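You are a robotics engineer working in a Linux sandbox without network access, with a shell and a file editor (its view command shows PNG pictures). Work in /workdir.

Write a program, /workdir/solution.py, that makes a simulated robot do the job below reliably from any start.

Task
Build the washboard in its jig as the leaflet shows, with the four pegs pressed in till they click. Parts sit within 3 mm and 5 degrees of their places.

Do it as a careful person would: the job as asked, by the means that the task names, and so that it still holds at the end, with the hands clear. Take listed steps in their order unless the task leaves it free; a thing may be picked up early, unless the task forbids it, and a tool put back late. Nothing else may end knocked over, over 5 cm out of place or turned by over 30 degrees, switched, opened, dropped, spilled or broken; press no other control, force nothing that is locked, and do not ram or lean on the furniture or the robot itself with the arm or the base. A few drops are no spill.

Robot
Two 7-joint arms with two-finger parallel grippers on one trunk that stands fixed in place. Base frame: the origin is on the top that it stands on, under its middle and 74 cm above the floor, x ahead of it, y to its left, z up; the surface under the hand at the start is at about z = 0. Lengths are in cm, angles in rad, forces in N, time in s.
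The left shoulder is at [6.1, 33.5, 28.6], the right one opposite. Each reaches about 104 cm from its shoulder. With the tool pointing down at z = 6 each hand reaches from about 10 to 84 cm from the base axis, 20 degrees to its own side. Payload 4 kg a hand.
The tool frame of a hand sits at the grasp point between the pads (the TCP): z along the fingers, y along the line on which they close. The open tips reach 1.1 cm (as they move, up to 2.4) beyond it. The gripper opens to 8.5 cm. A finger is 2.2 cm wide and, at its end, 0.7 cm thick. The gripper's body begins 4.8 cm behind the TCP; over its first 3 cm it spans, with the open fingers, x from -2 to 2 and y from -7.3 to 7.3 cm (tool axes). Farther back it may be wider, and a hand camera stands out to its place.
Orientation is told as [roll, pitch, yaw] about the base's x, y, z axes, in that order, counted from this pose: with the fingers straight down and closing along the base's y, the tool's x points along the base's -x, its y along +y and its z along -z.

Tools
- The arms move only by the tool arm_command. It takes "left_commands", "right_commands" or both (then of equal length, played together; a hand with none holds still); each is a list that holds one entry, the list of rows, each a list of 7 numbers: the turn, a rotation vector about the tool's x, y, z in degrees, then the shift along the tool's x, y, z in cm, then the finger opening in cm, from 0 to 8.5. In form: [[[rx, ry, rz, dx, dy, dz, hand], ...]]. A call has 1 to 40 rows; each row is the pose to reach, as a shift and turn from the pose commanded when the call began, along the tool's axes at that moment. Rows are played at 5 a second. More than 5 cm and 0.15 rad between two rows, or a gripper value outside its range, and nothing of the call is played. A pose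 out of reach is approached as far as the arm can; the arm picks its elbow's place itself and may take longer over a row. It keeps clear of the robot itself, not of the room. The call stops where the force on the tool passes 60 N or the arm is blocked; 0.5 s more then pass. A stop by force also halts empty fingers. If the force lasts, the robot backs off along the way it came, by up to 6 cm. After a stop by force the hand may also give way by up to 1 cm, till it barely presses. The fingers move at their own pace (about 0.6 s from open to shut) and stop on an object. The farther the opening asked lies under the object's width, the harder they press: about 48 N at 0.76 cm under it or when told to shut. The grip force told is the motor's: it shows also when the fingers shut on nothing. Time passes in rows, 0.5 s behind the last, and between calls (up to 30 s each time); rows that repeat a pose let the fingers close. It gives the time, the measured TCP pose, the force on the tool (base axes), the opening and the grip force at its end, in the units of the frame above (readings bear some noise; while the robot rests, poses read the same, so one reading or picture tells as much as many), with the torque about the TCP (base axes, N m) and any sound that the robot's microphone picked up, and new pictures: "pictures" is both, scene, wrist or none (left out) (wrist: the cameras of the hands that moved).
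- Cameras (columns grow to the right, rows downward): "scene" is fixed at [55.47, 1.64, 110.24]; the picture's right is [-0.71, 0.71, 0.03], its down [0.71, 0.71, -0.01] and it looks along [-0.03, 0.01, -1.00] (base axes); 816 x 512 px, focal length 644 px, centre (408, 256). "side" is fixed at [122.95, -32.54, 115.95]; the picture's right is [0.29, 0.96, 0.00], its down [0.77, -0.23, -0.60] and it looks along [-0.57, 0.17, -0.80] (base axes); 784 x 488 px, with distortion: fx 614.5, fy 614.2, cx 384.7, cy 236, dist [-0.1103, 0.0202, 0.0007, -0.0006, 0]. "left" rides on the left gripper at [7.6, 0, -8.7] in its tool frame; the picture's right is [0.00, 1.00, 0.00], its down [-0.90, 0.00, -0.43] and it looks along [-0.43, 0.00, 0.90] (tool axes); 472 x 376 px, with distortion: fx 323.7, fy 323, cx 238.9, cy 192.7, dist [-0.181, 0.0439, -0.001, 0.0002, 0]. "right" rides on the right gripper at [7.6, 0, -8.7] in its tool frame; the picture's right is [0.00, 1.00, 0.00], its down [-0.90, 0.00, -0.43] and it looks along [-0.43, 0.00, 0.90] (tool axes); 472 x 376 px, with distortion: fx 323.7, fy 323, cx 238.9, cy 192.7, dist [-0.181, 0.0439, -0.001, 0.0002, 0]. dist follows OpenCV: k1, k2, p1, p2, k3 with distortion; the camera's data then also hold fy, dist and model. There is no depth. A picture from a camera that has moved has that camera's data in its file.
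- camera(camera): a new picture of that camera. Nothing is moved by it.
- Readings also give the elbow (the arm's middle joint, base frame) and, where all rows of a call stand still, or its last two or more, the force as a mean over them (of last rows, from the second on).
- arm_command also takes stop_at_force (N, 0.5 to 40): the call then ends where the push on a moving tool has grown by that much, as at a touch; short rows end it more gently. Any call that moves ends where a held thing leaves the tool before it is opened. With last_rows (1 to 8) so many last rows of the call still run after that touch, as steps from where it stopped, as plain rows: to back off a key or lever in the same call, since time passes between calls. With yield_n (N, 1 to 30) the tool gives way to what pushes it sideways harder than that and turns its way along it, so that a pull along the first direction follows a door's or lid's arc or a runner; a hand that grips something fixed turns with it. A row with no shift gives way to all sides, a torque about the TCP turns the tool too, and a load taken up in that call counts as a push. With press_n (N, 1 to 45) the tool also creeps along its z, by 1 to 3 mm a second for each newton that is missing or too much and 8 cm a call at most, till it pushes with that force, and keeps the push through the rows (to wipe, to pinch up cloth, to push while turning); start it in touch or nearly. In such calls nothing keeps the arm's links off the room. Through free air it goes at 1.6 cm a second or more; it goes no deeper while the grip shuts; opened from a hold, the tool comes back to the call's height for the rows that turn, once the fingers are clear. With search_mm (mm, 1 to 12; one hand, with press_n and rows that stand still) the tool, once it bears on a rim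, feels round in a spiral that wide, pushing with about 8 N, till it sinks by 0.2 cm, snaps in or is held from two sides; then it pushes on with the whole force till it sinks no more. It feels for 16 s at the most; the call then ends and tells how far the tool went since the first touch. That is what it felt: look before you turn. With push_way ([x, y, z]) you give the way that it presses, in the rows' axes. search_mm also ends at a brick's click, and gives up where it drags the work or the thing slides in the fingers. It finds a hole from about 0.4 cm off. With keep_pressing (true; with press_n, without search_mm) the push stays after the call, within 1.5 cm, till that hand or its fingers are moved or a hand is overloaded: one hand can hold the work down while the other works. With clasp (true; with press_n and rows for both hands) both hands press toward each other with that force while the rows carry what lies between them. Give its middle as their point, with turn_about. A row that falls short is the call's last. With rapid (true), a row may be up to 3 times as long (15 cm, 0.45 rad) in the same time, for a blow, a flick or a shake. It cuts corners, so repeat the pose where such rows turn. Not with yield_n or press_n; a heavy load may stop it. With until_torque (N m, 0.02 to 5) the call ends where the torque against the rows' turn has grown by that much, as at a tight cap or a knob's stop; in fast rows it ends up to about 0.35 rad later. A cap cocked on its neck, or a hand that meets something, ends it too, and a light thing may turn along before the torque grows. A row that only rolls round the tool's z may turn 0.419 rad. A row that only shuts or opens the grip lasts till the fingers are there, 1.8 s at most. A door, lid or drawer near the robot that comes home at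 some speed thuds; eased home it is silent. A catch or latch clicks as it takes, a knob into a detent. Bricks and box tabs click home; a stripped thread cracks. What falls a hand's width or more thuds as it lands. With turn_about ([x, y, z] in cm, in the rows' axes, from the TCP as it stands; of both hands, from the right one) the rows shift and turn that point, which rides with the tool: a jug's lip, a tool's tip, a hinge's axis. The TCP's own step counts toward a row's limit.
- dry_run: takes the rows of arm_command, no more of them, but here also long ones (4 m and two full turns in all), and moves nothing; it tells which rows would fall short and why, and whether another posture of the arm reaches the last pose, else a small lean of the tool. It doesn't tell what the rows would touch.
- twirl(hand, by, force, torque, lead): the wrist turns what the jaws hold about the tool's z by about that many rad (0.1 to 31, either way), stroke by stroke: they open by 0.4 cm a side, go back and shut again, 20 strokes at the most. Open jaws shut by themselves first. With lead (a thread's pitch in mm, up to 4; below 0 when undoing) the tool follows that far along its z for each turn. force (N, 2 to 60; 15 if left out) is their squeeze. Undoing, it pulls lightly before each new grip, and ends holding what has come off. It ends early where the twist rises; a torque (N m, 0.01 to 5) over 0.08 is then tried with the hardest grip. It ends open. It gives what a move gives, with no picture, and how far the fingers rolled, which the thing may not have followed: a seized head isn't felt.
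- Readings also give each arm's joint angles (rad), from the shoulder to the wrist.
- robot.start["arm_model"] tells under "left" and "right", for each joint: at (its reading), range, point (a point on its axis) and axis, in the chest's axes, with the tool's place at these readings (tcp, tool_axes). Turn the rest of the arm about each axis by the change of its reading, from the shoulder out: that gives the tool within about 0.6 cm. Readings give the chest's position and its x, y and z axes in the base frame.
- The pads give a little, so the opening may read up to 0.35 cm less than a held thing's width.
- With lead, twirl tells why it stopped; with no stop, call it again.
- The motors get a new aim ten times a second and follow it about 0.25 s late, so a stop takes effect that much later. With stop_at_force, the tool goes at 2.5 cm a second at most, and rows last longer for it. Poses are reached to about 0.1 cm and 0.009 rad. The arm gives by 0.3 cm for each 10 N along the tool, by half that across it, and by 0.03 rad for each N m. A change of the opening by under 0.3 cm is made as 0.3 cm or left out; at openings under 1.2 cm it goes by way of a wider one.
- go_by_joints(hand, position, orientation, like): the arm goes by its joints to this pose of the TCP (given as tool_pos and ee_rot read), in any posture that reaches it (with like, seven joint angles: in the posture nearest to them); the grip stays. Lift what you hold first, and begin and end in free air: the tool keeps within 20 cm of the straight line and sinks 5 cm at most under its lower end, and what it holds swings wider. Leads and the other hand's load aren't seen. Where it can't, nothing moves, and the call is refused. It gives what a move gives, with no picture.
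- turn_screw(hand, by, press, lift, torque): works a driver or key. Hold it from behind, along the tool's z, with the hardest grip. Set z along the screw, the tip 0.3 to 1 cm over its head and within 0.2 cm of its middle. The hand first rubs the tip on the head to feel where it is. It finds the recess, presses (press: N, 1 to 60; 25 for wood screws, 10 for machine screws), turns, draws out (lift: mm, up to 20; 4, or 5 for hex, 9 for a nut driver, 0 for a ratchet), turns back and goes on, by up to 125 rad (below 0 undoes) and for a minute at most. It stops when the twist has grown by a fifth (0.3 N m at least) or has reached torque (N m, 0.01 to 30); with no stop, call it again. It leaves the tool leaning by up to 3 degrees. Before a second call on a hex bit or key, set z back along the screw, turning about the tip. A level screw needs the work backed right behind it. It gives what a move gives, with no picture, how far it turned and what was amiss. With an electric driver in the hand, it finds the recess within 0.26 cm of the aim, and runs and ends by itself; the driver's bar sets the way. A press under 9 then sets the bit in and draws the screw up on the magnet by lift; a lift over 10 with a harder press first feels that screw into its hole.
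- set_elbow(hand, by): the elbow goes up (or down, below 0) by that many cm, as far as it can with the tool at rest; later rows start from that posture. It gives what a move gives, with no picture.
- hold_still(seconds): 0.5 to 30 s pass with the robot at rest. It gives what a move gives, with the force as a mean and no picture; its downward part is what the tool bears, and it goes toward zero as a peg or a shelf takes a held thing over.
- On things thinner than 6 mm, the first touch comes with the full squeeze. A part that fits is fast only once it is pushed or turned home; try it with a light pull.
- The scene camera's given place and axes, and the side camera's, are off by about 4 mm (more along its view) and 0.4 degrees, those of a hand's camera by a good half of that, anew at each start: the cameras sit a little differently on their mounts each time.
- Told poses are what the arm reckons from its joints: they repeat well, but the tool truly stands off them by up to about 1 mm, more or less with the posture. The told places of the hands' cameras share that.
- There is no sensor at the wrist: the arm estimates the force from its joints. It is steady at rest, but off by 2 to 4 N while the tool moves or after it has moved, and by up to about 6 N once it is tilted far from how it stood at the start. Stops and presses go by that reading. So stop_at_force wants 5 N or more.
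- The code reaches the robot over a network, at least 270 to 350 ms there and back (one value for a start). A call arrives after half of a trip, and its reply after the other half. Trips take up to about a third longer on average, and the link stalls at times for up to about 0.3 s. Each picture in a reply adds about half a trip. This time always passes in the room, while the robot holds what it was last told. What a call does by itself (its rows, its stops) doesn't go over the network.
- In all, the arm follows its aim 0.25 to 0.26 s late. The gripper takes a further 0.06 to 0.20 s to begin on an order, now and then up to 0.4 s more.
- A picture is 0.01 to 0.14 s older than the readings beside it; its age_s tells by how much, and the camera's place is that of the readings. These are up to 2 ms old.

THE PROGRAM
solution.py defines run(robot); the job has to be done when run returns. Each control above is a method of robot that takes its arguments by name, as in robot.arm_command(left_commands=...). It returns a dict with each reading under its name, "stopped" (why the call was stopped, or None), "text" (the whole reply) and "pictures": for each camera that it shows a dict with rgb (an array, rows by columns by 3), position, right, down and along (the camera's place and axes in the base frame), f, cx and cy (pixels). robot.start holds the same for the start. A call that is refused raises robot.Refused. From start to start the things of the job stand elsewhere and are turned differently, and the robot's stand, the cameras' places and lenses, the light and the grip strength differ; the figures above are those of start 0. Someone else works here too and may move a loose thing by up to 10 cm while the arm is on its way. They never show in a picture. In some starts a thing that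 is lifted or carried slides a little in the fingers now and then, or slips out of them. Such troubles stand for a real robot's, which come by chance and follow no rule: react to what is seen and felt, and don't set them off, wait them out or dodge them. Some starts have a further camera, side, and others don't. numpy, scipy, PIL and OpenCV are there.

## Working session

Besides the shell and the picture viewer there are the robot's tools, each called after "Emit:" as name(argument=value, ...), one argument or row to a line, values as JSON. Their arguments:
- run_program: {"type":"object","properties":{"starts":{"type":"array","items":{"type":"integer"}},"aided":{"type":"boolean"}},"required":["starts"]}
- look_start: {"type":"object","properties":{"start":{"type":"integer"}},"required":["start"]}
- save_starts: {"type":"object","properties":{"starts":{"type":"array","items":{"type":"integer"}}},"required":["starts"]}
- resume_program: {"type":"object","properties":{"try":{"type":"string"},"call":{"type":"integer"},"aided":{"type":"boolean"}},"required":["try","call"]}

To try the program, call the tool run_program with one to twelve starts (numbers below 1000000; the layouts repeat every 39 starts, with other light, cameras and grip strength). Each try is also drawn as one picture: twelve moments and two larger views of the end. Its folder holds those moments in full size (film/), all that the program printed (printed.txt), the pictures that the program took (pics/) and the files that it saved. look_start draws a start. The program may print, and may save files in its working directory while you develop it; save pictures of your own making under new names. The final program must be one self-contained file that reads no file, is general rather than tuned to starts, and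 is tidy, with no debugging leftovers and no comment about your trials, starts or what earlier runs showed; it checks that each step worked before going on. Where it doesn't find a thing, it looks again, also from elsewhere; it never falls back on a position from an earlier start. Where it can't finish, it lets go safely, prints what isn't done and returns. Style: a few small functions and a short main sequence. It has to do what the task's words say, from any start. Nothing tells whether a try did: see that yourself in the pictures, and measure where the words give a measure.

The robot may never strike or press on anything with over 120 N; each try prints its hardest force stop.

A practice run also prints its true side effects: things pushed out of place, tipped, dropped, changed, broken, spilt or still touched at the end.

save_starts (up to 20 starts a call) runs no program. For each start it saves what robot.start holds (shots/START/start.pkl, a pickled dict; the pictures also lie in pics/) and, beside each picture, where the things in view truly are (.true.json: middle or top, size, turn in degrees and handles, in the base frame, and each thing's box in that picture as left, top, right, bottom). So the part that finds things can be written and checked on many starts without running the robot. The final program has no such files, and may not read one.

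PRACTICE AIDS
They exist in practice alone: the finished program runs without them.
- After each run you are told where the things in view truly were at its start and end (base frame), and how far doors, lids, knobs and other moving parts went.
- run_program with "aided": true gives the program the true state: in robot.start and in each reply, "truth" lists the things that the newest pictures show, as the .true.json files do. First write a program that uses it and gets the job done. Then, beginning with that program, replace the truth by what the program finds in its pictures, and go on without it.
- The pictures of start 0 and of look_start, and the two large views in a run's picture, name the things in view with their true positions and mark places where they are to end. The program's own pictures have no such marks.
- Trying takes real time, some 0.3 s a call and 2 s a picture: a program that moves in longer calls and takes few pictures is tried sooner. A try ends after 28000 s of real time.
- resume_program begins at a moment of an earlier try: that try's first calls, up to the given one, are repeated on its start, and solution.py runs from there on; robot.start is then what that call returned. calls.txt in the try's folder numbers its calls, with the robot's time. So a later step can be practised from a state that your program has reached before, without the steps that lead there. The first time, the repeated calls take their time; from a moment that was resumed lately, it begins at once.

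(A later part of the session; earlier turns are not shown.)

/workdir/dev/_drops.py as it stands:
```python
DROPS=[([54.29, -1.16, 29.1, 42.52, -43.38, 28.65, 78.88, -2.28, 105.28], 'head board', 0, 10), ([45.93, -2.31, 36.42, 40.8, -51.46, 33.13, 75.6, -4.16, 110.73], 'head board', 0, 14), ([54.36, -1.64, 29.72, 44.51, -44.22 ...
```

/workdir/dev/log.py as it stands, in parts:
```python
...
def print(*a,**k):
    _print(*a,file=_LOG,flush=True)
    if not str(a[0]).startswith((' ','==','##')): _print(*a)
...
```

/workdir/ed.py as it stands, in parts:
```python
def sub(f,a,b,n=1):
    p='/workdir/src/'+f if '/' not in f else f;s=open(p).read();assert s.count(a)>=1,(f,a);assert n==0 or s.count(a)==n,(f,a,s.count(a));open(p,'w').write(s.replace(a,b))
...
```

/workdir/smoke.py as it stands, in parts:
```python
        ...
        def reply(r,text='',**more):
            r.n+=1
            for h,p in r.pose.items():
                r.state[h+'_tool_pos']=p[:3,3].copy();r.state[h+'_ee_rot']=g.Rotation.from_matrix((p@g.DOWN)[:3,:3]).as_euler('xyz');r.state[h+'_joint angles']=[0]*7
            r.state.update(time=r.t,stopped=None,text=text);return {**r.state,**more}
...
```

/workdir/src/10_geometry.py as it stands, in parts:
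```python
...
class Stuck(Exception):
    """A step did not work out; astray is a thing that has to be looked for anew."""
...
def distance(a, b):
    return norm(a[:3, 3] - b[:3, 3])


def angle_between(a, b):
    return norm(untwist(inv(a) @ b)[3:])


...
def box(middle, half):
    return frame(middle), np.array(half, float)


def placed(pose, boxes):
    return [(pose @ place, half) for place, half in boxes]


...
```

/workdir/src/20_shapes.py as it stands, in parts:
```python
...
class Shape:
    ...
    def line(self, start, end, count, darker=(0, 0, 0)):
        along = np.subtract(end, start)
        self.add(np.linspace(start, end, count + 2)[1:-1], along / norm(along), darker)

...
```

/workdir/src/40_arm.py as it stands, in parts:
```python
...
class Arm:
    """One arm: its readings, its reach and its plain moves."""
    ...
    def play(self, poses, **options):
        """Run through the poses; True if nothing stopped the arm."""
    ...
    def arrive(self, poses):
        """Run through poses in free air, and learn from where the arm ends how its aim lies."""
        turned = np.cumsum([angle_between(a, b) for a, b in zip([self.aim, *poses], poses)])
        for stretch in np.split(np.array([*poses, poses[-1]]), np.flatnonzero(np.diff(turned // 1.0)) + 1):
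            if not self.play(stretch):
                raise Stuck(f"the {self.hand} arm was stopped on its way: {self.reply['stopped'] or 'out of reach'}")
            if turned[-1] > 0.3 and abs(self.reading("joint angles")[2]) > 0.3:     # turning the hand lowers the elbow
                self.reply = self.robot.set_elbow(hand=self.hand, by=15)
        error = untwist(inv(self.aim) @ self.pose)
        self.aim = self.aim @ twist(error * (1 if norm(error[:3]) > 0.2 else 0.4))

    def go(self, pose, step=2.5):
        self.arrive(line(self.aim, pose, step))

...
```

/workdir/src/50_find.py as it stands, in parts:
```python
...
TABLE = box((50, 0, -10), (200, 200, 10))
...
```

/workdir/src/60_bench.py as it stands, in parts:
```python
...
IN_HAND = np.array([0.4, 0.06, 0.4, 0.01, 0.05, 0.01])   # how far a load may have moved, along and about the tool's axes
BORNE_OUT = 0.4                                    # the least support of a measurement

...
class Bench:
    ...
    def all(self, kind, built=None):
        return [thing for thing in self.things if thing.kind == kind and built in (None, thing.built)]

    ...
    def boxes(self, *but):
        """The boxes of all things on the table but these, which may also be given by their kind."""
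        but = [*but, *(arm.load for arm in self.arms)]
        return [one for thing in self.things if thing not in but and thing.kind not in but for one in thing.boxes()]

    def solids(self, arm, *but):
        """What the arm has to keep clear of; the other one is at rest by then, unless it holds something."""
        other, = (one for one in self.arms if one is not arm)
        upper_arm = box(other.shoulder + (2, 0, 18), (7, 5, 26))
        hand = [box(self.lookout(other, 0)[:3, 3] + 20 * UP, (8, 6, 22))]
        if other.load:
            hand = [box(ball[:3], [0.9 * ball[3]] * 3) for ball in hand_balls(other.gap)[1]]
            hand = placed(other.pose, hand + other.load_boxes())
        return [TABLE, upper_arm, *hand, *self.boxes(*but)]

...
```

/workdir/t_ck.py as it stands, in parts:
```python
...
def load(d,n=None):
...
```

View /workdir/v/a.png

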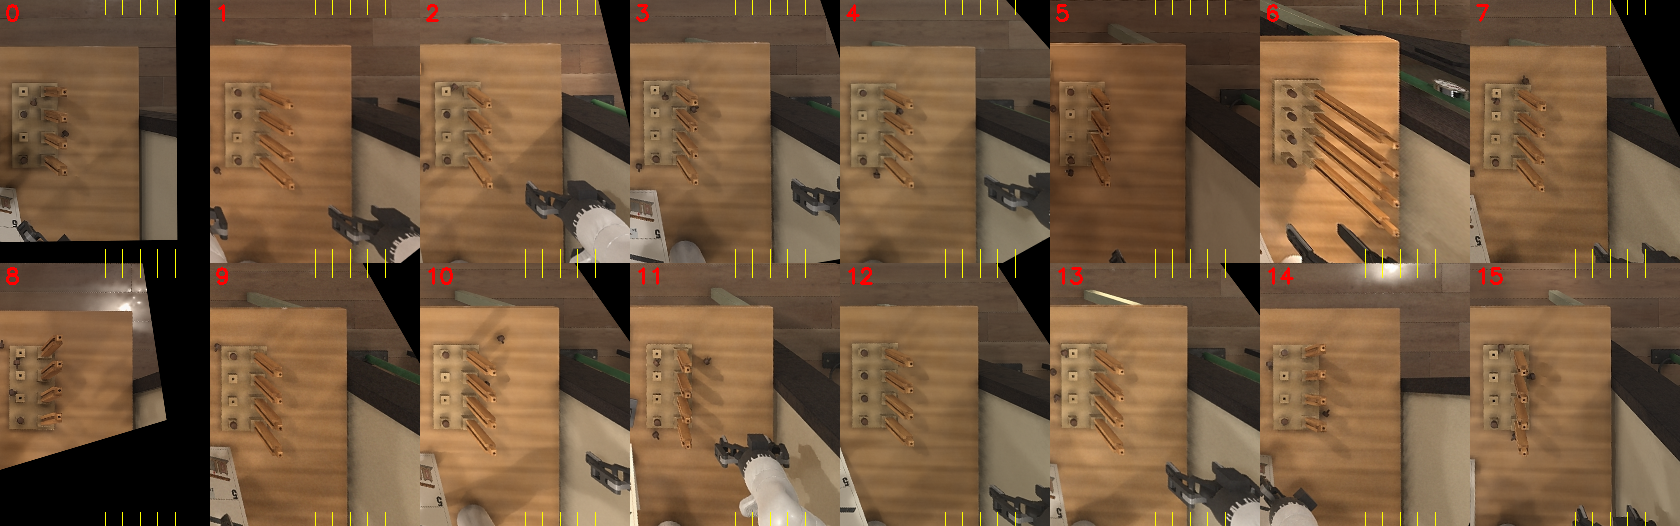

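```bash
cd /workdir && cat ed.py
python3 - <<'E'
from ed import *
sub('60_bench.py','''BORNE_OUT = 0.4 ''','''WALL = box((-38, 0, 50), (10, 100, 50))            # the table ends at a wall; in the frame of the rail tray
BORNE_OUT = 0.4 ''')
sub('60_bench.py','''        return [TABLE, upper_arm, *hand, *self.boxes(*but)]''','''        wall = [one for tray in self.all("rail tray") for one in placed(tray.pose, [WALL])]
        return [TABLE, *wall, upper_arm, *hand, *self.boxes(*but)]''')
sub('40_arm.py','''            if not self.play(stretch):
                raise Stuck(f"the {self.hand} arm was stopped on its way: {self.reply['stopped'] or 'out of reach'}")
''','''            start = self.aim
            if not self.play(stretch):
                why = self.reply["stopped"] or "out of reach"
                self.retrace([start, *stretch])
                raise Stuck(f"the {self.hand} arm was stopped on its way: {why}")
''')
sub('40_arm.py','''    def go(self, pose, step=2.5):''','''    def retrace(self, way):
        """Go back a little along the poses by which the arm came to a stop."""
        reached = np.argmin([distance(pose, self.aim) + 30 * angle_between(pose, self.aim) for pose in way])
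        back = [self.aim, *way[:max(reached, 1)][::-1][:3]]
        self.play([pose for a, b in zip(back, back[1:]) for pose in line(a, b, 2.5)])

    def go(self, pose, step=2.5):''')
E
cat src/50_find.py src/20_shapes.py
```

```text
def sub(f,a,b,n=1):
    p='/workdir/src/'+f if '/' not in f else f;s=open(p).read();assert s.count(a)>=1,(f,a);assert n==0 or s.count(a)==n,(f,a,s.count(a));open(p,'w').write(s.replace(a,b))
def cut(f,start,end,new):
    """replace from the text start up to (not including) the text end (None: end of file)"""
    p='/workdir/src/'+f;s=open(p).read();assert s.count(start)==1,(f,start,s.count(start));i=s.index(start);j=len(s) if end is None else s.index(end,i+1);open(p,'w').write(s[:i]+new+s[j:])
# ---------------------------------------------------------------- finding things

TABLE = box((50, 0, -10), (200, 200, 10))
WHOLE_TABLE = (45, -5), (40, 50)                # its middle and half its size
CELL = 1 / 3                                    # of the maps that things are looked for in
DARK, BRIGHT, RED, PALE = (-1, 0, 0), (1, 0, 0), (1, -1, 0), (-1, 1, 0)   # weights of log red, green and blue
GREY, PLUM = (-1, 0, 1), (1, -2, 1)
PEG_TINT = PLUM, 0.12                           # and by how much a peg has more of it than what is around it


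def ring(inner, outer, z, counts, x=0.0, y=0.0):
    """Pairs of points, one on an inner and one on an outer rectangle."""
    pairs = []
    for side in (-1, 1):
        pairs += [((x + k, y + side * inner[1], z), (x + k, y + side * outer[1], z))
                  for k in np.linspace(-inner[0], inner[0], counts[0] + 2)[1:-1]]
        pairs += [((x + side * inner[0], y + k, z), (x + side * outer[0], y + k, z))
                  for k in np.linspace(-inner[1], inner[1], counts[1] + 2)[1:-1]]
    return pairs


def cue(tint, contrast, share, *pairs):
    """In each pair of points the first has more of the tint, by about the contrast, in this share of the views."""
    return tint, contrast, share, np.concatenate(pairs).astype(float)


def tray_look(least, half_x, half_y, counts):
    rim = ring((half_x - 0.6, half_y - 0.6), (half_x + 0.6, half_y + 0.6), 0.6, counts)
    return Look(least, [0], 120, [cue(PALE, 0.1, 0.5, rim)])


def lying_look(tint, contrast, pairs, lie):
    return Look(0.36, pairs[0][0][2] + UNDER, 72, [cue(tint, contrast, 0.5, pairs)], lie)


# How a thing looks from above: the least merit of a find, the heights and the number of headings to try,
# the cues, and the thing's pose in the level frame that the cues are given in.
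Look = namedtuple("Look", "least heights headings cues lie", defaults=[np.eye(4)])
UNDER = np.array([0, 0.9, 2, 3.2])              # how high what a fallen part lies on may be
LABELS = [((x, 3, 1), (x, -3, 1)) for x in (-16.8, -16, -15.2, -14.4, 14.8, 15.6, 16.4, 17.2)]
SHEET = [ring((19.5, 0), (23, 6), z, (count, 1), y=z / 2 - 9.4) for z, count in ((8, 0), (16, 0), (24, 6))]
LEG_CUES = [cue(DARK, 0.9, 0.5, *(ring((0.2, 0.25), (1.15, 1.2), 1, (1, 1), x) for x in MORTISES))]
RAIL_CUES = [cue(DARK, 0.7, 0.6, ring((0, 0), (0.55, 0.55), RAIL_END, (1, 1))),
             cue(RED, 0.15, 0.9, *(ring((0.3, 0.3), (2.6, 2.6), z, (1, 1)) for z in (-4.4, 0.6, 5.6)))]
HEAD_CUES = [cue(tint, contrast, 0.6, ring((0.5, 0.5), (1.5, 1.5), 0, (3, 3))) for tint, contrast in ((DARK, 0.35), PEG_TINT)]
LAID_OUT = {
    "jig": Look(0.25, [0], 180, [cue(DARK, 0.5, 0.5, ring((18.2, 3.2), (19.8, 4.8), 0.5, (10, 4)), LABELS)]),
    "leaflet": Look(0.15, [0], 90, [cue(GREY, 0.4, 0.8, ring((19.5, 8.2), (22.5, 11.2), 0, (8, 4)), *SHEET)]),
    "leg": Look(0.4, [1.8], 240, LEG_CUES),
    "rail": Look(0.22, [9.4], 1, RAIL_CUES),
    "head board": Look(0.25, [7.3], 72, [cue(RED, 0.4, 0.5, *(ring((2.4, 0), (3.8, 2.5), z, (3, 1)) for z in (-2.3, 1.7, 5.7)))]),
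    "ribbed panel": Look(0.18, [7.3], 72, [cue(GREY, 0.3, 0.8, *(ring((5.5, 0), (7, 2.5), z, (4, 1)) for z in (-2.3, 1.7, 5.7)))]),
    "rail tray": tray_look(0.18, 6.5, 12, (6, 10)),
    "leg tray": tray_look(0.15, 18.5, 6, (14, 5)),
    "panel tray": tray_look(0.18, 7.5, 8.5, (7, 8)),
}
FALLEN = {
    "leg": [Look(0.36, 1 + UNDER, 240, LEG_CUES)],
    "rail": [Look(0.22, RAIL_END + UNDER, 1, RAIL_CUES),
             lying_look(BRIGHT, 0.2, ring((7, 0.8), (7.2, 1.7), 1.2, (8, 0)), turn(y=np.pi / 2)),
             lying_look(DARK, 0.4, ring((7, 0), (7, 0.8), 1.2, (8, 0)), turn(y=np.pi / 2))],     # with a groove on top
    "head board": [lying_look(RED, 0.4, ring((2.3, 5.8), (3.7, 7.2), 0.3, (3, 6)), turn(x=np.pi / 2))],
    "ribbed panel": [lying_look(GREY, 0.4, ring((5.3, 5.6), (6.9, 7.3), 0.3, (5, 5)), turn(x=np.pi / 2))],
    "peg": [Look(0.3, [0.8, 1.7, 2.9], 1, HEAD_CUES, shift(z=-PEG_HALF / 2))],
}
PEG_ON_TOP = FALLEN["peg"][0]._replace(heights=[19])


def tint_map(views, tinted, points, share):
    """The tint that a share of the views has at a grid of points; NaN where none shows them."""
    layers = np.sort([sample(image, view.pixels(points)) for view, image in zip(views, tinted)], axis=0)
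    rank = np.maximum(np.isfinite(layers).sum(0, keepdims=True) - 1, 0) * (1 - share)
    return np.mean([np.take_along_axis(layers, k.astype(int), 0)[0] for k in (rank, rank + 0.5)], axis=0)


def scan(views, look, middle, half, masks, count):
    """For each height of a look: the poses in a rectangle of the table that best have it, with scores from 0 to 1."""
    yaws = np.arange(look.headings) * 2 * np.pi / look.headings
    corner, (rows, columns) = np.subtract(middle[:2], half), (int(2 * size / CELL) for size in half)
    tints = [[view.tinted(tint, masks) / contrast for view in views] for tint, contrast, _, _ in look.cues]
    for height in look.heights:
        scores = np.zeros((len(yaws), rows, columns), np.float32)
        for tinted, (_, _, share, pairs) in zip(tints, look.cues):
            margin = int(norm(pairs[..., :2], axis=-1).max() / CELL) + 2
            ground = corner + CELL * (np.dstack(np.indices((rows + 2 * margin, columns + 2 * margin))) - margin)
            for z in np.unique(pairs[..., 2]):
                plane = tint_map(views, tinted, np.dstack([ground, np.full(ground.shape[:2], height + z)]), share)
                for yaw, score in zip(yaws, scores):
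                    for ends in np.rint(apply(turn(z=yaw), pairs[pairs[:, 0, 2] == z])[..., :2] / CELL).astype(int) + margin:
                        more, less = (plane[i:i + rows, j:j + columns] for i, j in ends)
                        score += np.fmin(np.fmax(more - less, 0), 1) / (len(pairs) * len(look.cues))
        best = scores.max(0)
        peaks = np.argwhere(best == cv2.dilate(best, np.ones((9, 9))))
        for i, j in peaks[np.argsort(-best[tuple(peaks.T)])[:count]]:
            yield level(*corner + CELL * np.array([i, j]), height, yaws[scores[:, i, j].argmax()]) @ look.lie, best[i, j]


SWAYS = [shift(y=y + 6.5 * lean) @ turn(lean, 0, yaw) for y, lean, yaw in product((-1.2, 0, 1.2), (-0.04, 0.04), (-0.15, 0, 0.15))]
RIBS = [shift(count * RIB) for count in (-2, -1, 1, 2)]
TILTS = [turn(*0.2 * axis) for axis in (*np.eye(3), *-np.eye(3))]
CHANGES = {   # by kind, and whether it has fallen: the changes of a pose that a fit does not find by itself
    ("leaflet", False): [shift(y=y) for y in (-1.5, 1.5)],
    ("leg", False): [shift(z=-0.8), *(shift(z=-0.3) @ turn(roll) for roll in (-0.25, 0.25))],
    ("rail", False): [turn(z=k * np.pi / 6) for k in range(1, 6)],
    ("head board", False): SWAYS,
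    ("ribbed panel", False): SWAYS + RIBS,
    ("leg", True): [*TILTS, turn(y=-0.1), turn(y=0.1), shift(z=-0.8), shift(z=0.8)],
    ("rail", True): [*TILTS, shift(z=-1.5), shift(z=1.5), *(turn(z=k * np.pi / 6) for k in range(1, 6))],
    ("head board", True): [*TILTS, shift(y=-0.8), shift(y=0.8)],
    ("ribbed panel", True): [*TILTS, shift(y=-0.8), shift(y=0.8), turn(y=np.pi / 2), *RIBS],
}


def best_fit(views, thing, boxes):
    """The best fit near the thing's last pose, or near those that its likely changes lead to."""
    changes = [np.eye(4), *CHANGES.get((thing.kind, thing.fallen), [])]
    best = thing.pose, 0.0
    for _ in range(3):
        start = best[0]
        best = best_of([best, *(fit(views, Thing(thing.kind, start @ change), thing.spread, boxes) for change in changes)])
        if best[1] < 0.15 or (distance(best[0], start) < 0.3 and angle_between(best[0], start) < 0.1):
            break
    return best


def apart(a, b):
    return norm((a.pose - b.pose)[:3, 3] * [1, 1, 0.5]) > 1.6


def credit(thing, boxes, slack):
    """1 for a thing that may lie where it is; less if it would be in the air, or sunk into the table or the boxes."""
    if not thing.fallen or thing.kind == "peg":
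        return 1
    points = box_points(thing.boxes(), 1)
    here, lower = gaps(np.array([points, points - slack * UP]), 0, [TABLE, *boxes])
    return 1 if here > -slack and lower < min(0, here - 0.1) else 0.6


def surest(rated, count):
    """So many of the things with the highest ratings, no two in one place; each entry begins with rating and thing."""
    kept = []
    for entry in sorted(rated, key=lambda entry: -entry[0]):
        if len(kept) < count and all(apart(entry[1], other[1]) for other in kept):
            kept.append(entry)
    return kept


def confirm(views, guesses, known, count):
    """So many of the guesses, the surest first, as far as the edges in the pictures bear them out.

    A guess is a rating, a thing, and its score in units of the least merit. Pegs are too small for
    this: they are taken on their score.
    """
    finds = []
    for rating, thing, score in sorted(guesses, key=lambda guess: -guess[0]):
        if score > 1 and (len(finds) < count or rating > finds[-1][0]):
            thing.pose, support = (thing.pose, 1) if thing.kind == "peg" else best_fit(views, thing, known)
            support *= credit(thing, known, 0.6)
            if score * support > 1:
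                finds = surest([*finds, (rating * support, thing)], count)
    return [thing for _, thing in finds]


def head_of(pose):
    return apply(pose, PEG_HALF / 2 * UP)


def peg_pose(head, slant, yaw):
    return frame(head) @ turn(z=yaw) @ turn(y=slant) @ shift(z=-PEG_HALF / 2)


def at_rest(pose, boxes):
    """A peg's pose set plumb or level if it nearly is, and with its head on what is under it.

    Of a plumb peg the pictures show only the head: if that is high, the peg stands on its shank.
    """
    head, slant = head_of(pose), np.arccos(np.clip(pose[2, 2], -1, 1))
    column = head * [1, 1, 0] + np.arange(0, head[2], 0.02)[:, None] * UP
    ground = column[gaps(column[:, None], 0, boxes) < 0, 2].max(initial=0)
    if min(slant, np.pi - slant) < 0.3:
        slant = np.pi * (max(ground, head[2] - PEG_HALF / 2) < 1.9)
    elif abs(slant - np.pi / 2) < 0.08:
        slant = np.pi / 2
    radii, heights = np.array([Peg.radii[3:], Peg.heights[3:]])
    resting = ground + np.max(radii * np.sin(slant) - (heights - PEG_HALF / 2) * np.cos(slant))
    head[2] = resting if abs(resting - head[2]) < 0.7 else head[2]
    return peg_pose(head, slant, np.arctan2(pose[1, 2], pose[0, 2]))


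def stands_out(views, thing, boxes):
    """How much of the thing's outline is clearly darker inside than outside, from 0 to 1."""
    steps = [np.zeros(30)]
    for view, edges in (sighting(view, thing, thing.pose, boxes) for view in views):
        if len(edges):
            pixels, _, normals, darker = drawn_edges(view, edges, inv(view.pose) @ thing.pose)
            inside, outside = sample(view.rgb[..., 0], np.array([pixels + by * darker * normals for by in (2.5, -2.5)]))
            steps.append(np.clip((outside - inside) / CLEAR, -1, 1))
    return np.concatenate(steps).mean()


def peg_at(views, near, boxes):
    """The pose of a peg whose head is near this point, and how well the pictures bear it out.

    Its colour tells it from its shadow; its edges then give the exact place.
    """
    def resting(pictures, pose, freedom, reaches):
        spread = freedom * np.array([0.4, 0.4, 0.4, 0.2, 0.2, 0.001])
        pose = at_rest(fit(pictures, Thing("peg", pose), spread, boxes, reaches=reaches, play=0.05)[0], boxes)
        spread = freedom * np.array([0.4, 0.4, 0.001, 0.001, 0.001, 0.15])
        return fit(pictures, Thing("peg", pose), spread, boxes, frame(head_of(pose)), reaches=reaches[-3:], play=0.05)

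    def rated(pose):
        pose, support = resting(views, resting(plum, pose, 1, (8, 5, 3, 2, 2))[0], 0.3, (2.5, 2, 2))
        return pose, 0.7 * stands_out(plum, Thing("peg", pose), boxes) + 0.3 * support

    plum = [view.in_tint(*PEG_TINT) for view in views]
    slants = [(0, 0), (np.pi, 0), *((np.pi / 2, k * np.pi / 6) for k in range(12)), *((2.2, k * np.pi / 4) for k in range(8))]
    look = Look(0, np.maximum(near[2] + np.array([-1, 0, 1]), 0.6), 1, HEAD_CUES)
    return best_of([rated(peg_pose(spot[:3, 3], *way)) for spot, _ in scan(views, look, near, (2.5, 2.5), [], 1) for way in slants])


# ---------------------------------------------------------------- shapes


class Shape:
    """Boxes that stand for a thing, and points on its edges, each with the edge's direction and darker side."""

    def __init__(self, *boxes):
        self.boxes = list(boxes)
        self.edges = np.zeros((0, 3, 3))

    def add(self, points, along, darker=(0, 0, 0)):
        self.edges = np.r_[self.edges, np.stack(np.broadcast_arrays(points, along, darker), axis=1)]

    def line(self, start, end, count, darker=(0, 0, 0)):
        along = np.subtract(end, start)
        self.add(np.linspace(start, end, count + 2)[1:-1], along / norm(along), darker)

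    def rectangle(self, middle, half_x, half_y, counts, dark_inside=0):
        x, y, z = middle
        for side in (-1, 1):
            dark = -side * dark_inside
            self.line((x - half_x, y + side * half_y, z), (x + half_x, y + side * half_y, z), counts[0], (0, dark, 0))
            self.line((x + side * half_x, y - half_y, z), (x + side * half_x, y + half_y, z), counts[1], (dark, 0, 0))

    def circle(self, z, radius, count, dark_inside=0):
        angles = np.linspace(0, 2 * np.pi, count, endpoint=False)
        outward = np.c_[np.cos(angles), np.sin(angles), np.zeros(count)]
        self.add(radius * outward + z * UP, np.cross(UP, outward), -dark_inside * outward)

    def seen_from(self, eye):
        return self.edges


class Plate(Shape):
    """A plate on the table, known by its outline."""

    def __init__(self, half_x, half_y, top, dark, *boxes):
        super().__init__(box((0, 0, top / 2), (half_x, half_y, top / 2)), *boxes)
        self.dark = dark
        self.rectangle((0, 0, top), half_x, half_y, (int(2.5 * half_x) + 5, int(2.5 * half_y) + 5), dark_inside=1)

    def seen_from(self, eye):
        edges = self.edges.copy()
        edges[np.sum((eye - edges[:, 0]) * edges[:, 2], axis=1) < 0, 0, 2] = 0
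        edges[:, 2] *= self.dark
        return edges


class Board(Shape):
    """Upright, with its faces toward y; known by its outline and, if it has ribs, by their ends."""

    def __init__(self, half_width, bevel, ribs=0):
        super().__init__(box((0, 0, 0), (half_width - 0.1, 0.1, BOARD_HALF_HEIGHT - 0.1)))
        self.core, self.bevel, self.ribs = np.array([half_width, 0.3, BOARD_HALF_HEIGHT]) - bevel, bevel, ribs
        rate = np.pi * ribs / half_width
        for x, side in product(np.linspace(-half_width, half_width, 4 * ribs + 1)[1:-1], (-1, 1)):
            along = np.array([1, -side * 0.09 * rate * np.sin(rate * x), 0])
            self.add([(x, side * (0.21 + 0.09 * np.cos(rate * x)), BOARD_HALF_HEIGHT)], along / norm(along))

    def seen_from(self, eye):
        shape = Shape()
        for axis, signs in product(range(3), product((-1, 1), repeat=2)):
            out, along = np.insert(signs, axis, 0), np.eye(3)[axis]
            middle = out * self.core
            faces = np.sum(out * (eye - middle) > 0)
            normal = np.cross(along, eye - middle) if faces == 1 else out
            middle = middle + self.bevel * normal / norm(normal) * np.sign(normal @ out)
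            if (faces == 1 or (faces == 2 and axis == 1)) and (axis > 0 or (out[2] > 0 and not self.ribs)):
                shape.line(middle - along * self.core, middle + along * self.core, 6 if axis == 1 else 16)
        return np.r_[self.edges, shape.edges]


class Peg(Shape):
    """Head up, with its neck at the origin; known by its outline."""

    radii, heights = (0.1, PEG_SHANK, PEG_SHANK, 0.94, 0.92, 0.82, 0.5), (-1.22, -1.1, -0.01, 0, 0.8, 1.02, 1.1)

    def __init__(self):
        heads = [(turn(z=yaw) @ shift(z=PEG_HALF / 2), np.array([0.88, 0.37, PEG_HALF / 2]))
                 for yaw in np.arange(4) * np.pi / 4]
        super().__init__(*heads, box((0, 0, -PEG_HALF / 2), (PEG_SHANK, PEG_SHANK, PEG_HALF / 2)))
        for k in (0, 1, 3, 4, 5, 6):
            self.circle(self.heights[k], self.radii[k], int(8 + 32 * self.radii[k]))

    def seen_from(self, eye):
        sides = Shape()
        for k, side in product((1, 3), (-1, 1)):
            angle = np.arctan2(eye[1], eye[0]) + side * np.arccos(min(1, self.radii[k] / norm(eye[:2])))
            sides.line(*(apply(turn(z=angle), (self.radii[j], 0, self.heights[j])) for j in (k, k + 1)), 7)
        edges = np.r_[self.edges, sides.edges]
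        points = edges[:, 0]
        edges[:, 2] = np.where(points[:, 2:] < 0, -0.5, 0.4) * PEG_HALF * UP - points
        rays = points + np.linspace(-2, 2, 61)[:, None, None] * (eye - points) / norm(eye - points, axis=1, keepdims=True)
        radius = np.min([np.interp(rays[..., 2] + dz, self.heights, self.radii, 0, 0) for dz in (-0.015, 0.015)], axis=0)
        return edges[~(norm(rays[..., :2], axis=-1) < radius - 0.015).any(0)]


def jig_shape():
    stops = [box((x, y, 1.5), (1.5, 0.4, 0.5)) for x in (-11.6, 13.5) for y in (-2.15, 2.15)]
    ends = [box((x, 0, 1.5), (0.4, 1.5, 0.5)) for x in (-17.55, 17.55)]
    return Plate(19, 4, JIG_TOP, True, *stops, *ends)


def leg_shape():
    cuts = np.reshape([-17, *np.add.outer(MORTISES, (-0.675, 0.675)).ravel(), 17], (-1, 2))
    shape = Shape(*(box((0, y, 0), (17, 0.41, 1)) for y in (-1.19, 1.19)),
                  *(box(((a + b) / 2, 0, 0), ((b - a) / 2, 1, 1)) for a, b in cuts))
    shape.rectangle((0, 0, 1), 17, 1.6, (44, 5))
    for x in MORTISES:
        shape.rectangle((x, 0, 1), 0.675, 0.775, (5, 5), dark_inside=1)
    return shape


def rail_shape():
    """Upright, with its grooves facing along x; only its upper tenon has a hole for a peg."""
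    side, lip, tenon_x, tenon_y = 1.185, 0.38, 0.6, 0.7
    cheeks = [box((0, k * (side + lip) / 2, 0), (side, (side - lip) / 2, RAIL_BODY)) for k in (-1, 1)]
    shape = Shape(box((0, 0, 0), (tenon_x, tenon_y, RAIL_END - 0.05)), *cheeks)
    for i, j in product((-1, 1), repeat=2):
        shape.line((i * side, j * side, -RAIL_BODY), (i * side, j * side, RAIL_BODY), 14)
        shape.line((i * side, j * lip, -RAIL_BODY), (i * side, j * lip, RAIL_BODY), 14, darker=(0, -j, 0))
        shape.line((-side, i * side, j * RAIL_BODY), (side, i * side, j * RAIL_BODY), 6)
        for k in (-1, 1):
            shape.line((i * side, j * lip, k * RAIL_BODY), (i * side, j * side, k * RAIL_BODY), 3)
            shape.line((i * tenon_x, j * tenon_y, k * RAIL_BODY), (i * tenon_x, j * tenon_y, k * RAIL_END), 3)
    shape.circle(RAIL_END, 0.295, 16, dark_inside=1)
    return shape


def hole_shape():
    """The hole in the end of a tenon."""
    shape = Shape()
    shape.circle(0, 0.295, 24, dark_inside=1)
    return shape


def rail_tray_shape():
    holders = [box((x, y, top / 2), (half, half, top / 2))
               for x, half, top in ((-3.2, 1.6, 2.9), (3.6, 1.2, 2.2)) for y in HOLDERS]
    return Plate(6.5, 12, TRAY_TOP, False, *holders)


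def panel_tray_shape():
    return Plate(7.5, 8.5, TRAY_TOP, False, *(box((x, 0, 1.6), (1.15, half, 1.6)) for x, half in ((-4.1, 4.9), (4.1, 2.35))))


def leaflet_shape():
    """A sheet that leans toward y over its base plate."""
    sheet = shift(0, -2.9, 13.3) @ turn(x=-0.47), np.array([21.5, 0.8, 15.0])
    return Plate(21, 9.65, 0.3, False, sheet, box((0, 3, 9), (14, 5.5, 9)))


def pad_shape():
    """The pads of the open fingers, in the tool's frame."""
    shape = Shape()
    for k in (-1, 1):
        shape.line((1.125, k * 4.39, -2.5), (1.125, k * 4.39, 0.6), 12, darker=(0, -k, 0))
        shape.line((1.125, k * 4.9, -2.5), (1.125, k * 4.9, -0.2), 10, darker=(0, k, 0))
        shape.line((1.125, k * 4.4, -2.74), (1.125, k * 4.9, -2.74), 4)
        shape.line((-1.125, k * 4.275, -2.5), (-1.125, k * 4.275, 0.6), 12, darker=(0, k, 0))
        shape.line((-0.7, k * 4.275, 1.06), (0.6, k * 4.275, 1.06), 6, darker=(0, 0, -1))
    return shape


PADS = pad_shape()
SHAPES = {"jig": jig_shape(), "leg": leg_shape(), "rail": rail_shape(), "peg": Peg(), "hole": hole_shape(),
          "head board": Board(2.95, 0.14), "ribbed panel": Board(6.1, 0.02, ribs=14),
          "rail tray": rail_tray_shape(), "panel tray": panel_tray_shape(),
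          "leg tray": Plate(18.5, 6, TRAY_TOP, False), "leaflet": leaflet_shape()}
FLAT = (0.5, 0.5, 0.01, 0.0003, 0.0003, 0.06)   # how far a thing may be from where it was seen, along and about its axes
ANYHOW = (0.5, 0.5, 0.5, 0.1, 0.1, 0.1)
SPREADS = {"leg": (0.5, 0.5, 0.2, 0.1, 0.01, 0.06), "rail": (0.5, 0.5, 0.01, 0.01, 0.01, 0.2),
           **dict.fromkeys(BOARDS, (0.5, 0.5, 0.01, 0.03, 0.0003, 0.1))}


class Thing:
    """Something on the table, where it was last seen."""

    def __init__(self, kind, pose, fallen=False):
        self.kind, self.pose = kind, pose
        self.shape = SHAPES[kind]
        self.fallen = fallen    # whether it may lie anyhow, not as the kit is laid out
        self.source = pose      # where it was last picked up
        self.built = False      # whether it is in its place in the washboard
        self.pressed = False    # of a peg: whether it is home

    @property
    def spread(self):
        return np.array(FLAT if self.built else ANYHOW if self.fallen else SPREADS.get(self.kind, FLAT))

    def boxes(self):
        return placed(self.pose, self.shape.boxes)
```

```bash
cd /workdir && cat t_pegplan.py; cat t_headplan.py; cat dev/exp_drop.py; cat mkdrop.py
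```

```text
"""which lying pegs have no plan? every loose peg of every layout, with axis headings that do not intersect anything"""
from offline import *
from multiprocessing import Pool
def setup(s):
    b=Bench(Fake(s));P=true_poses(s)
    for k,p,t in P:
        if k in('jig','leaflet','rail tray','leg tray'): b.things.append(Thing(k,p))
    jig=b.all('jig')[0];B=[Thing('leg',jig.pose@shift(z=z)) for z in (2,17)]+[Thing('rail',jig.pose@shift(x,z=9.5)) for x in MORTISES]
    B+=[Thing('head board',jig.pose@shift(-11.6,z=9.45)),Thing('ribbed panel',jig.pose@shift(3.75,z=9.45))]
    for t in B: t.built=True
    b.things+=B
    for a in b.arms: a.aim=b.lookout(a,0)
    return b,P,[Thing('hole',r.pose@shift(z=RAIL_END)) for r in b.all('rail')]
def job(s):
    b,P,holes=setup(s);out=[]
    for k,p,t in P:
        if k!='peg' or t['tilt']<5: continue
        res=''
        for yaw in ([t['yaw']+90*k for k in range(4)] if t['tilt']<170 else [0]):
            pose=frame(t['centre'])@turn(z=np.radians(yaw))@turn(y=np.radians(t['tilt']));pose=at_rest(pose,b.boxes());peg=Thing('peg',pose,True)
            pts=apply(pose,peg.shape.edges[:,0])
            if gaps(pts[None],0,b.boxes())[0]<-.12: res+='x';continue
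            b.things.append(peg);hole=holes[s%4]
            seat=in_hole(hole)
            if plan(b,[peg],seat): res+='D'
            else:
                res+='L' if any(plan(b,[peg],r) for r in list(resting_places(b,peg))[:12:2]) else '-'
            b.things.remove(peg)
        out.append('%s t%d %s'%(apply(inv(b.all('rail tray')[0].pose),t['centre']).round(1).tolist() if '-' in res else '',t['tilt'],res))
    return '%d: '%s+' |'.join(out)
if __name__=='__main__':
    with Pool(2) as P:
        for o in P.imap(job,[int(a) for a in sys.argv[1:]] or range(39)): print(o,flush=True)
"""which lying head boards can be brought to the seat?"""
from offline import *
from multiprocessing import Pool
def setup(s):
    b=Bench(Fake(s));P=true_poses(s)
    for k,p,t in P:
        if k in('jig','leaflet','rail tray','leg tray','ribbed panel'): b.things.append(Thing(k,p))
    K=lambda k:[Thing(k,p) for j,p,t in P if j==k]
    if not b.all('leaflet'): b.things.append(Thing('leaflet',level(22,-20,0,2.36)))
    b.things.append(Thing('panel tray',lined_up(K('ribbed panel')+K('head board'),np.array([-4.1,4.1]),-7.3)))
    jig=b.all('jig')[0];B=[Thing('leg',jig.pose@shift(z=2))]+[Thing('rail',jig.pose@shift(x,z=9.5)) for x in MORTISES]
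    for t in B: t.built=True
    b.things+=B+[max(K('leg'),key=lambda t:distance(t.pose,jig.pose))]
    for a in b.arms: a.aim=b.lookout(a,0)
    return b,in_grooves('head board',b.all('rail')[:2]),K('head board')[0]

class Done(Exception): pass
def job(n):
    import offline
    s=n%39;rng=np.random.default_rng(n);b,seat,home=setup(s);part=Thing('head board',home.pose,True);b.things.append(part)
    while 1:
        k=rng.uniform(0,.7);xy=(1-k)*home.pose[:2,3]+k*seat.where()[:2,3]+rng.normal(0,6,2);ok=False
        for z in (0,.8):
            p=level(*xy,z+.3,rng.uniform(0,6.3))@turn(x=np.pi/2);pts=apply(p,box_points(part.shape.boxes,.7))
            if (z==0 or any(beyond(np.r_[xy,z-.05],*t.boxes()[0])<0 for t in b.things if t.kind in TRAYS)) and gaps(pts[None],0,b.boxes(part))[0]>.15: ok=True;break
        if ok and np.hypot(*xy)<78: break
    part.pose=p;out=[];t0=time.time()
    def pick(bench,c): out.append('%s%.0f'%(c.arm.hand[0],np.degrees(np.arccos(-c.grasp[2,2]))));raise Done
    offline.pick=pick;offline.Arm.play=lambda *a,**k:False;offline.Arm.go=lambda *a,**k:None;b.travel=lambda *a:None;offline.Arm.feel=lambda *a,**k:False
    try:
        for tries in range(6):
            hand_over(b,part,seat);P=part.pose
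            if not drag(b,part): break
            out.append('d%.0f'%distance(P,part.pose))
        out.append('FAIL(%.0f,%.0f)'%tuple(part.pose[:2,3]))
    except Done: pass
    return '%d(%.0f,%.0f,%.1f) %s'%(n,*p[:3,3],' '.join(out))
if __name__=='__main__':
    with Pool(2) as P: print('; '.join(P.imap(job,[int(a) for a in sys.argv[1:]] or range(39))))

# ======== DEV: let go of one part on its way. DROPS maps a layout (x, y of the jig and first peg are not known) -> chosen by a hash of the start picture
_DROP={}
_play2=Arm.play
def _dropplay(self,poses,**o):
    if self.load and _DROP.get('kind')==self.load.kind and not o and len(poses)>3 and _DROP.get('armed'):
        if _DROP['rows']>=len(poses): _DROP['rows']-=len(poses)
        else:
            k=_DROP['rows'];_DROP.clear()
            if k: _play2(self,poses[:k])
            print('dev: dropping the',self.load.kind,'at',self.load.pose[:3,3])
            self.opening=self.width+1.5;_play2(self,[self.aim]*4);self.opening=0;return _play2(self,[self.aim]*5)
    return _play2(self,poses,**o)
Arm.play=_dropplay
_pick2=pick
def pick(bench,c):
    _pick2(bench,c)
    if _DROP.get('kind')==c.part.kind:
        _DROP['skip']-=1;_DROP['armed']=_DROP['skip']<0
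_run2=run
def run(robot):
    p=np.r_[robot.start['left_tool_pos'],robot.start['right_tool_pos'],robot.start['pictures']['scene']['position']]
    key=min(DROPS,key=lambda d:norm(np.subtract(d[0],p)))
    _DROP.update(kind=key[1],skip=key[2],rows=key[3]);_run2(robot)
"""mkdrop.py START:KIND:SKIP:ROWS ... -> dev/_drops.py (needs shots/START)"""
import sys,pickle,numpy as np
out=[]
for a in sys.argv[1:]:
    s,k,skip,rows=a.split(':');st=pickle.load(open(f'/workdir/shots/{s}/start.pkl','rb'))
    out.append((np.r_[st['left_tool_pos'],st['right_tool_pos'],st['pictures']['scene']['position']].tolist(),k.replace('_',' '),int(skip),int(rows)))
open('/workdir/dev/_drops.py','w').write('DROPS=%r\n'%out)
```

```bash
cd /workdir && grep -n "dropping\|slipped\|missed\|PICK head\|DRAG\|FOUND head\|no head" runs/029_start8/log.txt | cut -c1-200; echo; grep -n "dropping\|slipped\|missed\|PICK leg\|DRAG\|FOUND leg\|no leg\|SETDOWN" runs/029_start2/log.txt | cut -c1-200
```

```text
33:  FOUND head board  [23.70 22.17 7.29 | -2.0 0.6 -45.1] axis [0.02 0.03 1.  ] score/odds [(3.53, 2.12)]
369:    PICK head board right slant 0 w1.8 [23.54 22.30 7.28 | -2.1 0.7 -44.0] [23.67 22.46 12.71 | lean -1.7 1.4 yaw 136.0]
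383:dev: dropping the head board at [29.33 15.76 27.31]
386:the head board slipped out of the hand
437:  FOUND head board fallen [35.94 7.41 1.49 | 73.4 50.5 18.8] axis [ 0.72 -0.69  0.03] score/odds [(1.91, 1.91)]
446:    PICK head board left slant 90 w7.1 [35.98 7.35 1.46 | 75.7 50.3 18.9] [35.13 9.33 3.56 | lean -15.2 15.3 yaw -44.2]
452:the fingers missed the head board
500:    PICK head board left slant 90 w7.1 [35.94 7.50 1.46 | 75.4 50.4 17.9] [33.70 10.91 3.54 | lean -15.7 15.9 yaw -44.7]
509:the fingers missed the head board
559:    PICK head board left slant 75 w7.1 [35.88 7.26 1.51 | 73.8 53.0 18.6] [34.00 10.22 3.60 | lean -6.5 27.3 yaw 134.4]
571:the fingers missed the head board
622:    PICK head board left slant 90 w7.1 [35.74 7.09 1.56 | 74.6 51.5 16.4] [34.89 9.05 3.34 | lean -16.9 17.2 yaw 135.1]
635:the fingers missed the head board
687:    PICK head board left slant 75 w7.1 [35.61 6.85 1.49 | 74.6 52.1 16.2] [33.83 9.88 3.49 | lean -5.8 28.3 yaw -47.9]
698:the fingers missed the head board

30:  FOUND leg  [58.29 -1.42 1.90 | 0.2 0.6 93.4] axis [0.01 0.   1.  ] score/odds [(2.5, 1.5)]
31:  FOUND leg  [66.00 -5.38 1.91 | -1.4 1.0 -92.2] axis [0.03 0.   1.  ] score/odds [(2.5, 1.5)]
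42:  FOUND leg tray  [61.73 -1.24 -0.00 | -0.0 0.0 93.0] axis [-0.  0.  1.] score/odds [(2.02, 2.02)]
52:    PICK leg left slant 0 w4.4 [58.54 -1.41 1.93 | 0.1 0.0 93.4] [58.54 -1.41 3.59 | lean 0.0 0.0 yaw -86.6]
62:dev: dropping the leg at [49.95 -3.04  6.25]
65:the leg slipped out of the hand
111:  NOTFOUND leg 1 views [16, 17, 18, 19, 20, 21, 22, 23, 24, 25, 26, 27, 28]
157:  NOTFOUND leg 1 views [29, 30, 31, 32, 33, 34, 35, 36, 37, 38, 39, 40, 41]
209:  NOTFOUND leg 1 views [42, 43, 44, 45, 46, 47, 48, 49, 50, 51, 52, 53, 54]
218:    PICK leg right slant 0 w4.4 [66.10 -5.28 1.83 | 0.3 -0.4 -92.0] [66.09 -5.28 3.48 | lean -0.1 -0.4 yaw 88.0]
571:  NOTFOUND leg 1 views [153, 154, 155, 156, 157, 158, 159, 160, 161, 162, 166, 167, 168]
616:  NOTFOUND leg 1 views [172, 173, 174, 175, 176, 177, 178, 179, 180, 181, 182, 183, 184]
656:  NOTFOUND leg 1 views [185, 186, 187, 188, 189, 190, 191, 192, 193, 194, 195, 196, 197]
745:there is no leg that a hand can take to its place
787:  NOTFOUND leg 1 views [227, 228, 229, 230, 231, 232, 233, 234, 235, 236, 237, 238, 239]
828:  NOTFOUND leg 1 views [240, 241, 242, 243, 244, 245, 246, 247, 248, 249, 250, 251, 252]
869:  NOTFOUND leg 1 views [253, 254, 255, 256, 257, 258, 259, 260, 261, 262, 263, 264, 265]
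874:there is no leg that a hand can take to its place
916:  NOTFOUND leg 1 views [266, 267, 268, 269, 270, 271, 272, 273, 274, 275, 276, 277, 278]
956:  NOTFOUND leg 1 views [279, 280, 281, 282, 283, 284, 285, 286, 287, 288, 289, 290, 291]
998:  NOTFOUND leg 1 views [292, 293, 294, 295, 296, 297, 298, 299, 300, 301, 302, 303, 304]
1003:there is no leg that a hand can take to its place
1045:  NOTFOUND leg 1 views [305, 306, 307, 308, 309, 310, 311, 312, 313, 314, 315, 316, 317]
1084:  NOTFOUND leg 1 views [318, 319, 320, 321, 322, 323, 324, 325, 326, 327, 328, 329, 330]
1124:  NOTFOUND leg 1 views [331, 332, 333, 334, 335, 336, 337, 338, 339, 340, 341, 342, 343]
1129:there is no leg that a hand can take to its place
1172:  NOTFOUND leg 1 views [344, 345, 346, 347, 348, 349, 350, 351, 352, 353, 354, 355, 356]
1209:  NOTFOUND leg 1 views [357, 358, 359, 360, 361, 362, 363, 364, 365, 366, 367, 368, 369]
1248:  NOTFOUND leg 1 views [370, 371, 372, 373, 374, 375, 376, 377, 378, 379, 380, 381, 382]
1253:there is no leg that a hand can take to its place
1295:  NOTFOUND leg 1 views [383, 384, 385, 386, 387, 388, 389, 390, 391, 392, 393, 394, 395]
1336:  NOTFOUND leg 1 views [396, 397, 398, 399, 400, 401, 402, 403, 404, 405, 406, 407, 408]
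1378:  NOTFOUND leg 1 views [409, 410, 411, 412, 413, 414, 415, 416, 417, 418, 419, 420, 421]
1383:there is no leg that a hand can take to its place
```

```bash
cd /workdir && python3 - <<'E'
import pickle,cv2,numpy as np
ims=[]
for d,ns in (('029_start2',(26,27,28)),):
    for n in ns: ims.append(pickle.load(open(f'runs/{d}/view{n:03d}.pkl','rb'))['pic']['rgb'][:,:,::-1])
import re
L=open('runs/029_start8/log.txt').read().split('\n')
for l in L[436:453]: print(l[:210])
E
sed -n '436,452p' runs/029_start8/log.txt | grep -o "views \[[^]]*\]"
```

```text
  FOUND head board fallen [35.94 7.41 1.49 | 73.4 50.5 18.8] axis [ 0.72 -0.69  0.03] score/odds [(1.91, 1.91)]
  mount [-0.16  0.36  0.1   1.3  -2.3   0.7 ]
  mount [0.11 0.24 0.42 3.75 4.18 1.91]
== checkpoint 389 ['rail']
#### put_in head board
  t716 l n18 [30.90 9.72 13.47 | lean 0.1 0.1 yaw -89.9] err[0.03 -0.04 0.07|0.1 0.1 -0.1] F[2.2, -0.7, 1.0] T[0.28, 0.36, -0.04] gap 8.51/0 q3=-0.3 q7=-2.5  
  t718 l n6 [36.03 9.72 13.54 | lean 0.1 0.1 yaw -89.9] err[0.03 0.09 0.00|0.1 0.1 -0.1] F[0.6, 0.1, 0.2] T[-0.03, 0.24, -0.16] gap 8.51/0 q3=-0.2 q7=-2.4  
  t720 l n5 [40.99 9.70 13.53 | lean -0.0 -0.1 yaw -90.0] err[0.01 0.05 0.01|-0.1 -0.0 0.0] F[1.3, -0.5, 1.7] T[0.11, 0.27, -0.35] gap 8.51/0 q3=-0.2 q7=-2.3  
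    fit#95 head board BEST views [118, 119, 120] sup 0.94 -> [35.98 7.35 1.46 | 75.7 50.3 18.9] delta [-0.00 -0.03 0.06 | 1.9 0.0 1.1]
    PICK head board left slant 90 w7.1 [35.98 7.35 1.46 | 75.7 50.3 18.9] [35.13 9.33 3.56 | lean -15.2 15.3 yaw -44.2]
  t723 l n3 [40.97 9.70 13.54 | lean -0.0 -0.1 yaw -90.0] err[0.00 0.01 -0.00|-0.1 -0.0 0.0] F[1.3, -0.6, 1.7] T[0.12, 0.28, -0.36] gap 7.13/0 q3=-0.2 q7=-2.3  
  t727 l n14 [35.09 9.37 10.54 | lean -15.2 15.2 yaw -44.3] err[0.06 0.00 0.02|-0.1 -0.0 0.1] F[2.1, -0.9, 0.7] T[0.23, 0.17, -0.48] gap 7.13/0 q3=-0.2 q7=-2.5  
    fit#96 head board  views [121] sup 0.97 -> [36.04 7.43 1.46 | 75.7 50.3 18.9] delta [0.06 0.08 -0.00 | 0.0 0.0 -0.0]
  t732 l n18 [35.14 9.40 3.60 | lean -15.1 15.3 yaw -44.3] err[0.03 -0.06 -0.02|-0.1 0.1 0.0] F[1.1, -1.3, 2.5] T[0.4, 0.08, -0.29] gap 7.13/0 q3=-0.2 q7=-2.5 {'stop_at_force': 10} 
  t734 l n3 [35.33 9.42 3.87 | lean -15.3 15.0 yaw -44.4] err[-0.09 -0.02 -0.33|-0.1 -0.3 0.2] F[2.4, 0.1, 8.2] T[0.05, 0.16, -0.39] gap 0.00/32 q3=-0.2 q7=-2.5  
the fingers missed the head board
  t736 l n3 [35.35 9.43 3.91 | lean -15.3 15.0 yaw -44.4] err[-0.10 -0.02 -0.37|-0.1 -0.3 0.2] F[1.3, -2.1, 1.6] T[0.21, -0.04, -0.36] gap 1.19/0 q3=-0.2 q7=-2.5  
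views [118, 119, 120]
views [121]
```

```bash
cd /workdir && cat showfit.py | head -60; OMP_NUM_THREADS=1 python3 showfit.py 2 150 029/8:95 029/8:96; python3 - <<'E'
import pickle,cv2,numpy as np
ims=[pickle.load(open(f'runs/029_start2/view{n:03d}.pkl','rb'))['pic']['rgb'][:,:,::-1] for n in (26,27,28)]
cv2.imwrite('v/b.png',np.hstack(ims))
E
```

```text
import sys,pickle,numpy as np,cv2,glob,os
from offline import *
def loadview(d,n):
    r=pickle.load(open(f'{d}/view{n:03d}.pkl','rb'));v=View(r['pic'],r['mount'],r['tool'],r['fingers']);v.pic=r['pic'];v.n=n;v.hand=r.get('hand');return v
def loadfits(d):
    F=[]
    with open(d+'/fits.pkl','rb') as f:
        while 1:
            try: x=pickle.load(f)
            except EOFError: return F
            F+=x if isinstance(x,list) else [x]
def rundir(a):
    r,s=a.split('/') if '/' in a else (a,'*')
    return glob.glob(f'/workdir/runs/{r}_start{s}')[0]
def draw(v,items,z=2,im=None,crop=None):
    if im is None: im=cv2.resize(bgr(v.pic['rgb']),None,fx=z,fy=z,interpolation=cv2.INTER_CUBIC)
    P=[]
    for th,pose,boxes in items:
        _,e=sighting(v,th,pose,boxes)
        if not len(e): continue
        uv,n,w=nearest_edges(v,e,inv(v.pose)@pose,2);p=v.pixels(apply(pose,e[:,0]));P.append(p)
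        for a,b,c in zip(p,uv,w):
            cv2.circle(im,tuple(((a+.5)*z*16-8).astype(int)),20,(0,255,0) if np.linalg.norm(a-b)<.8 and c>.2 else (255,0,255),-1,cv2.LINE_AA,4)
    if crop and P:
        P=np.concatenate(P);c=((P.min(0)+P.max(0))/2*z).astype(int);h=crop//2
        c=np.clip(c,h,np.array(im.shape[1::-1])-h);im=im[c[1]-h:c[1]+h,c[0]-h:c[0]+h]
    return im
if __name__=='__main__':
    # showfit.py zoom crop RUN/START:fit[+fit][@viewindex] ...
    z=float(sys.argv[1]);crop=int(sys.argv[2]);ims=[];L=[]
    for a in sys.argv[3:]:
        r,f=a.split(':');d=rundir(r);F=loadfits(d);f,_,vi=f.partition('@')
        fs=[F[int(k)-1] for k in f.split('+')]
        for n in ([fs[0]['views'][int(vi)]] if vi else fs[0]['views'][:3]):
            ims.append(draw(loadview(d,n),[(Thing(f['kind'],f['pose']),f['pose'],f['boxes']) for f in fs],z,crop=crop));L.append(a+' v%d'%n)
    mont(ims,'/workdir/v/a.png',min(len(ims),max(1,1560//ims[0].shape[1])),1,L)
```

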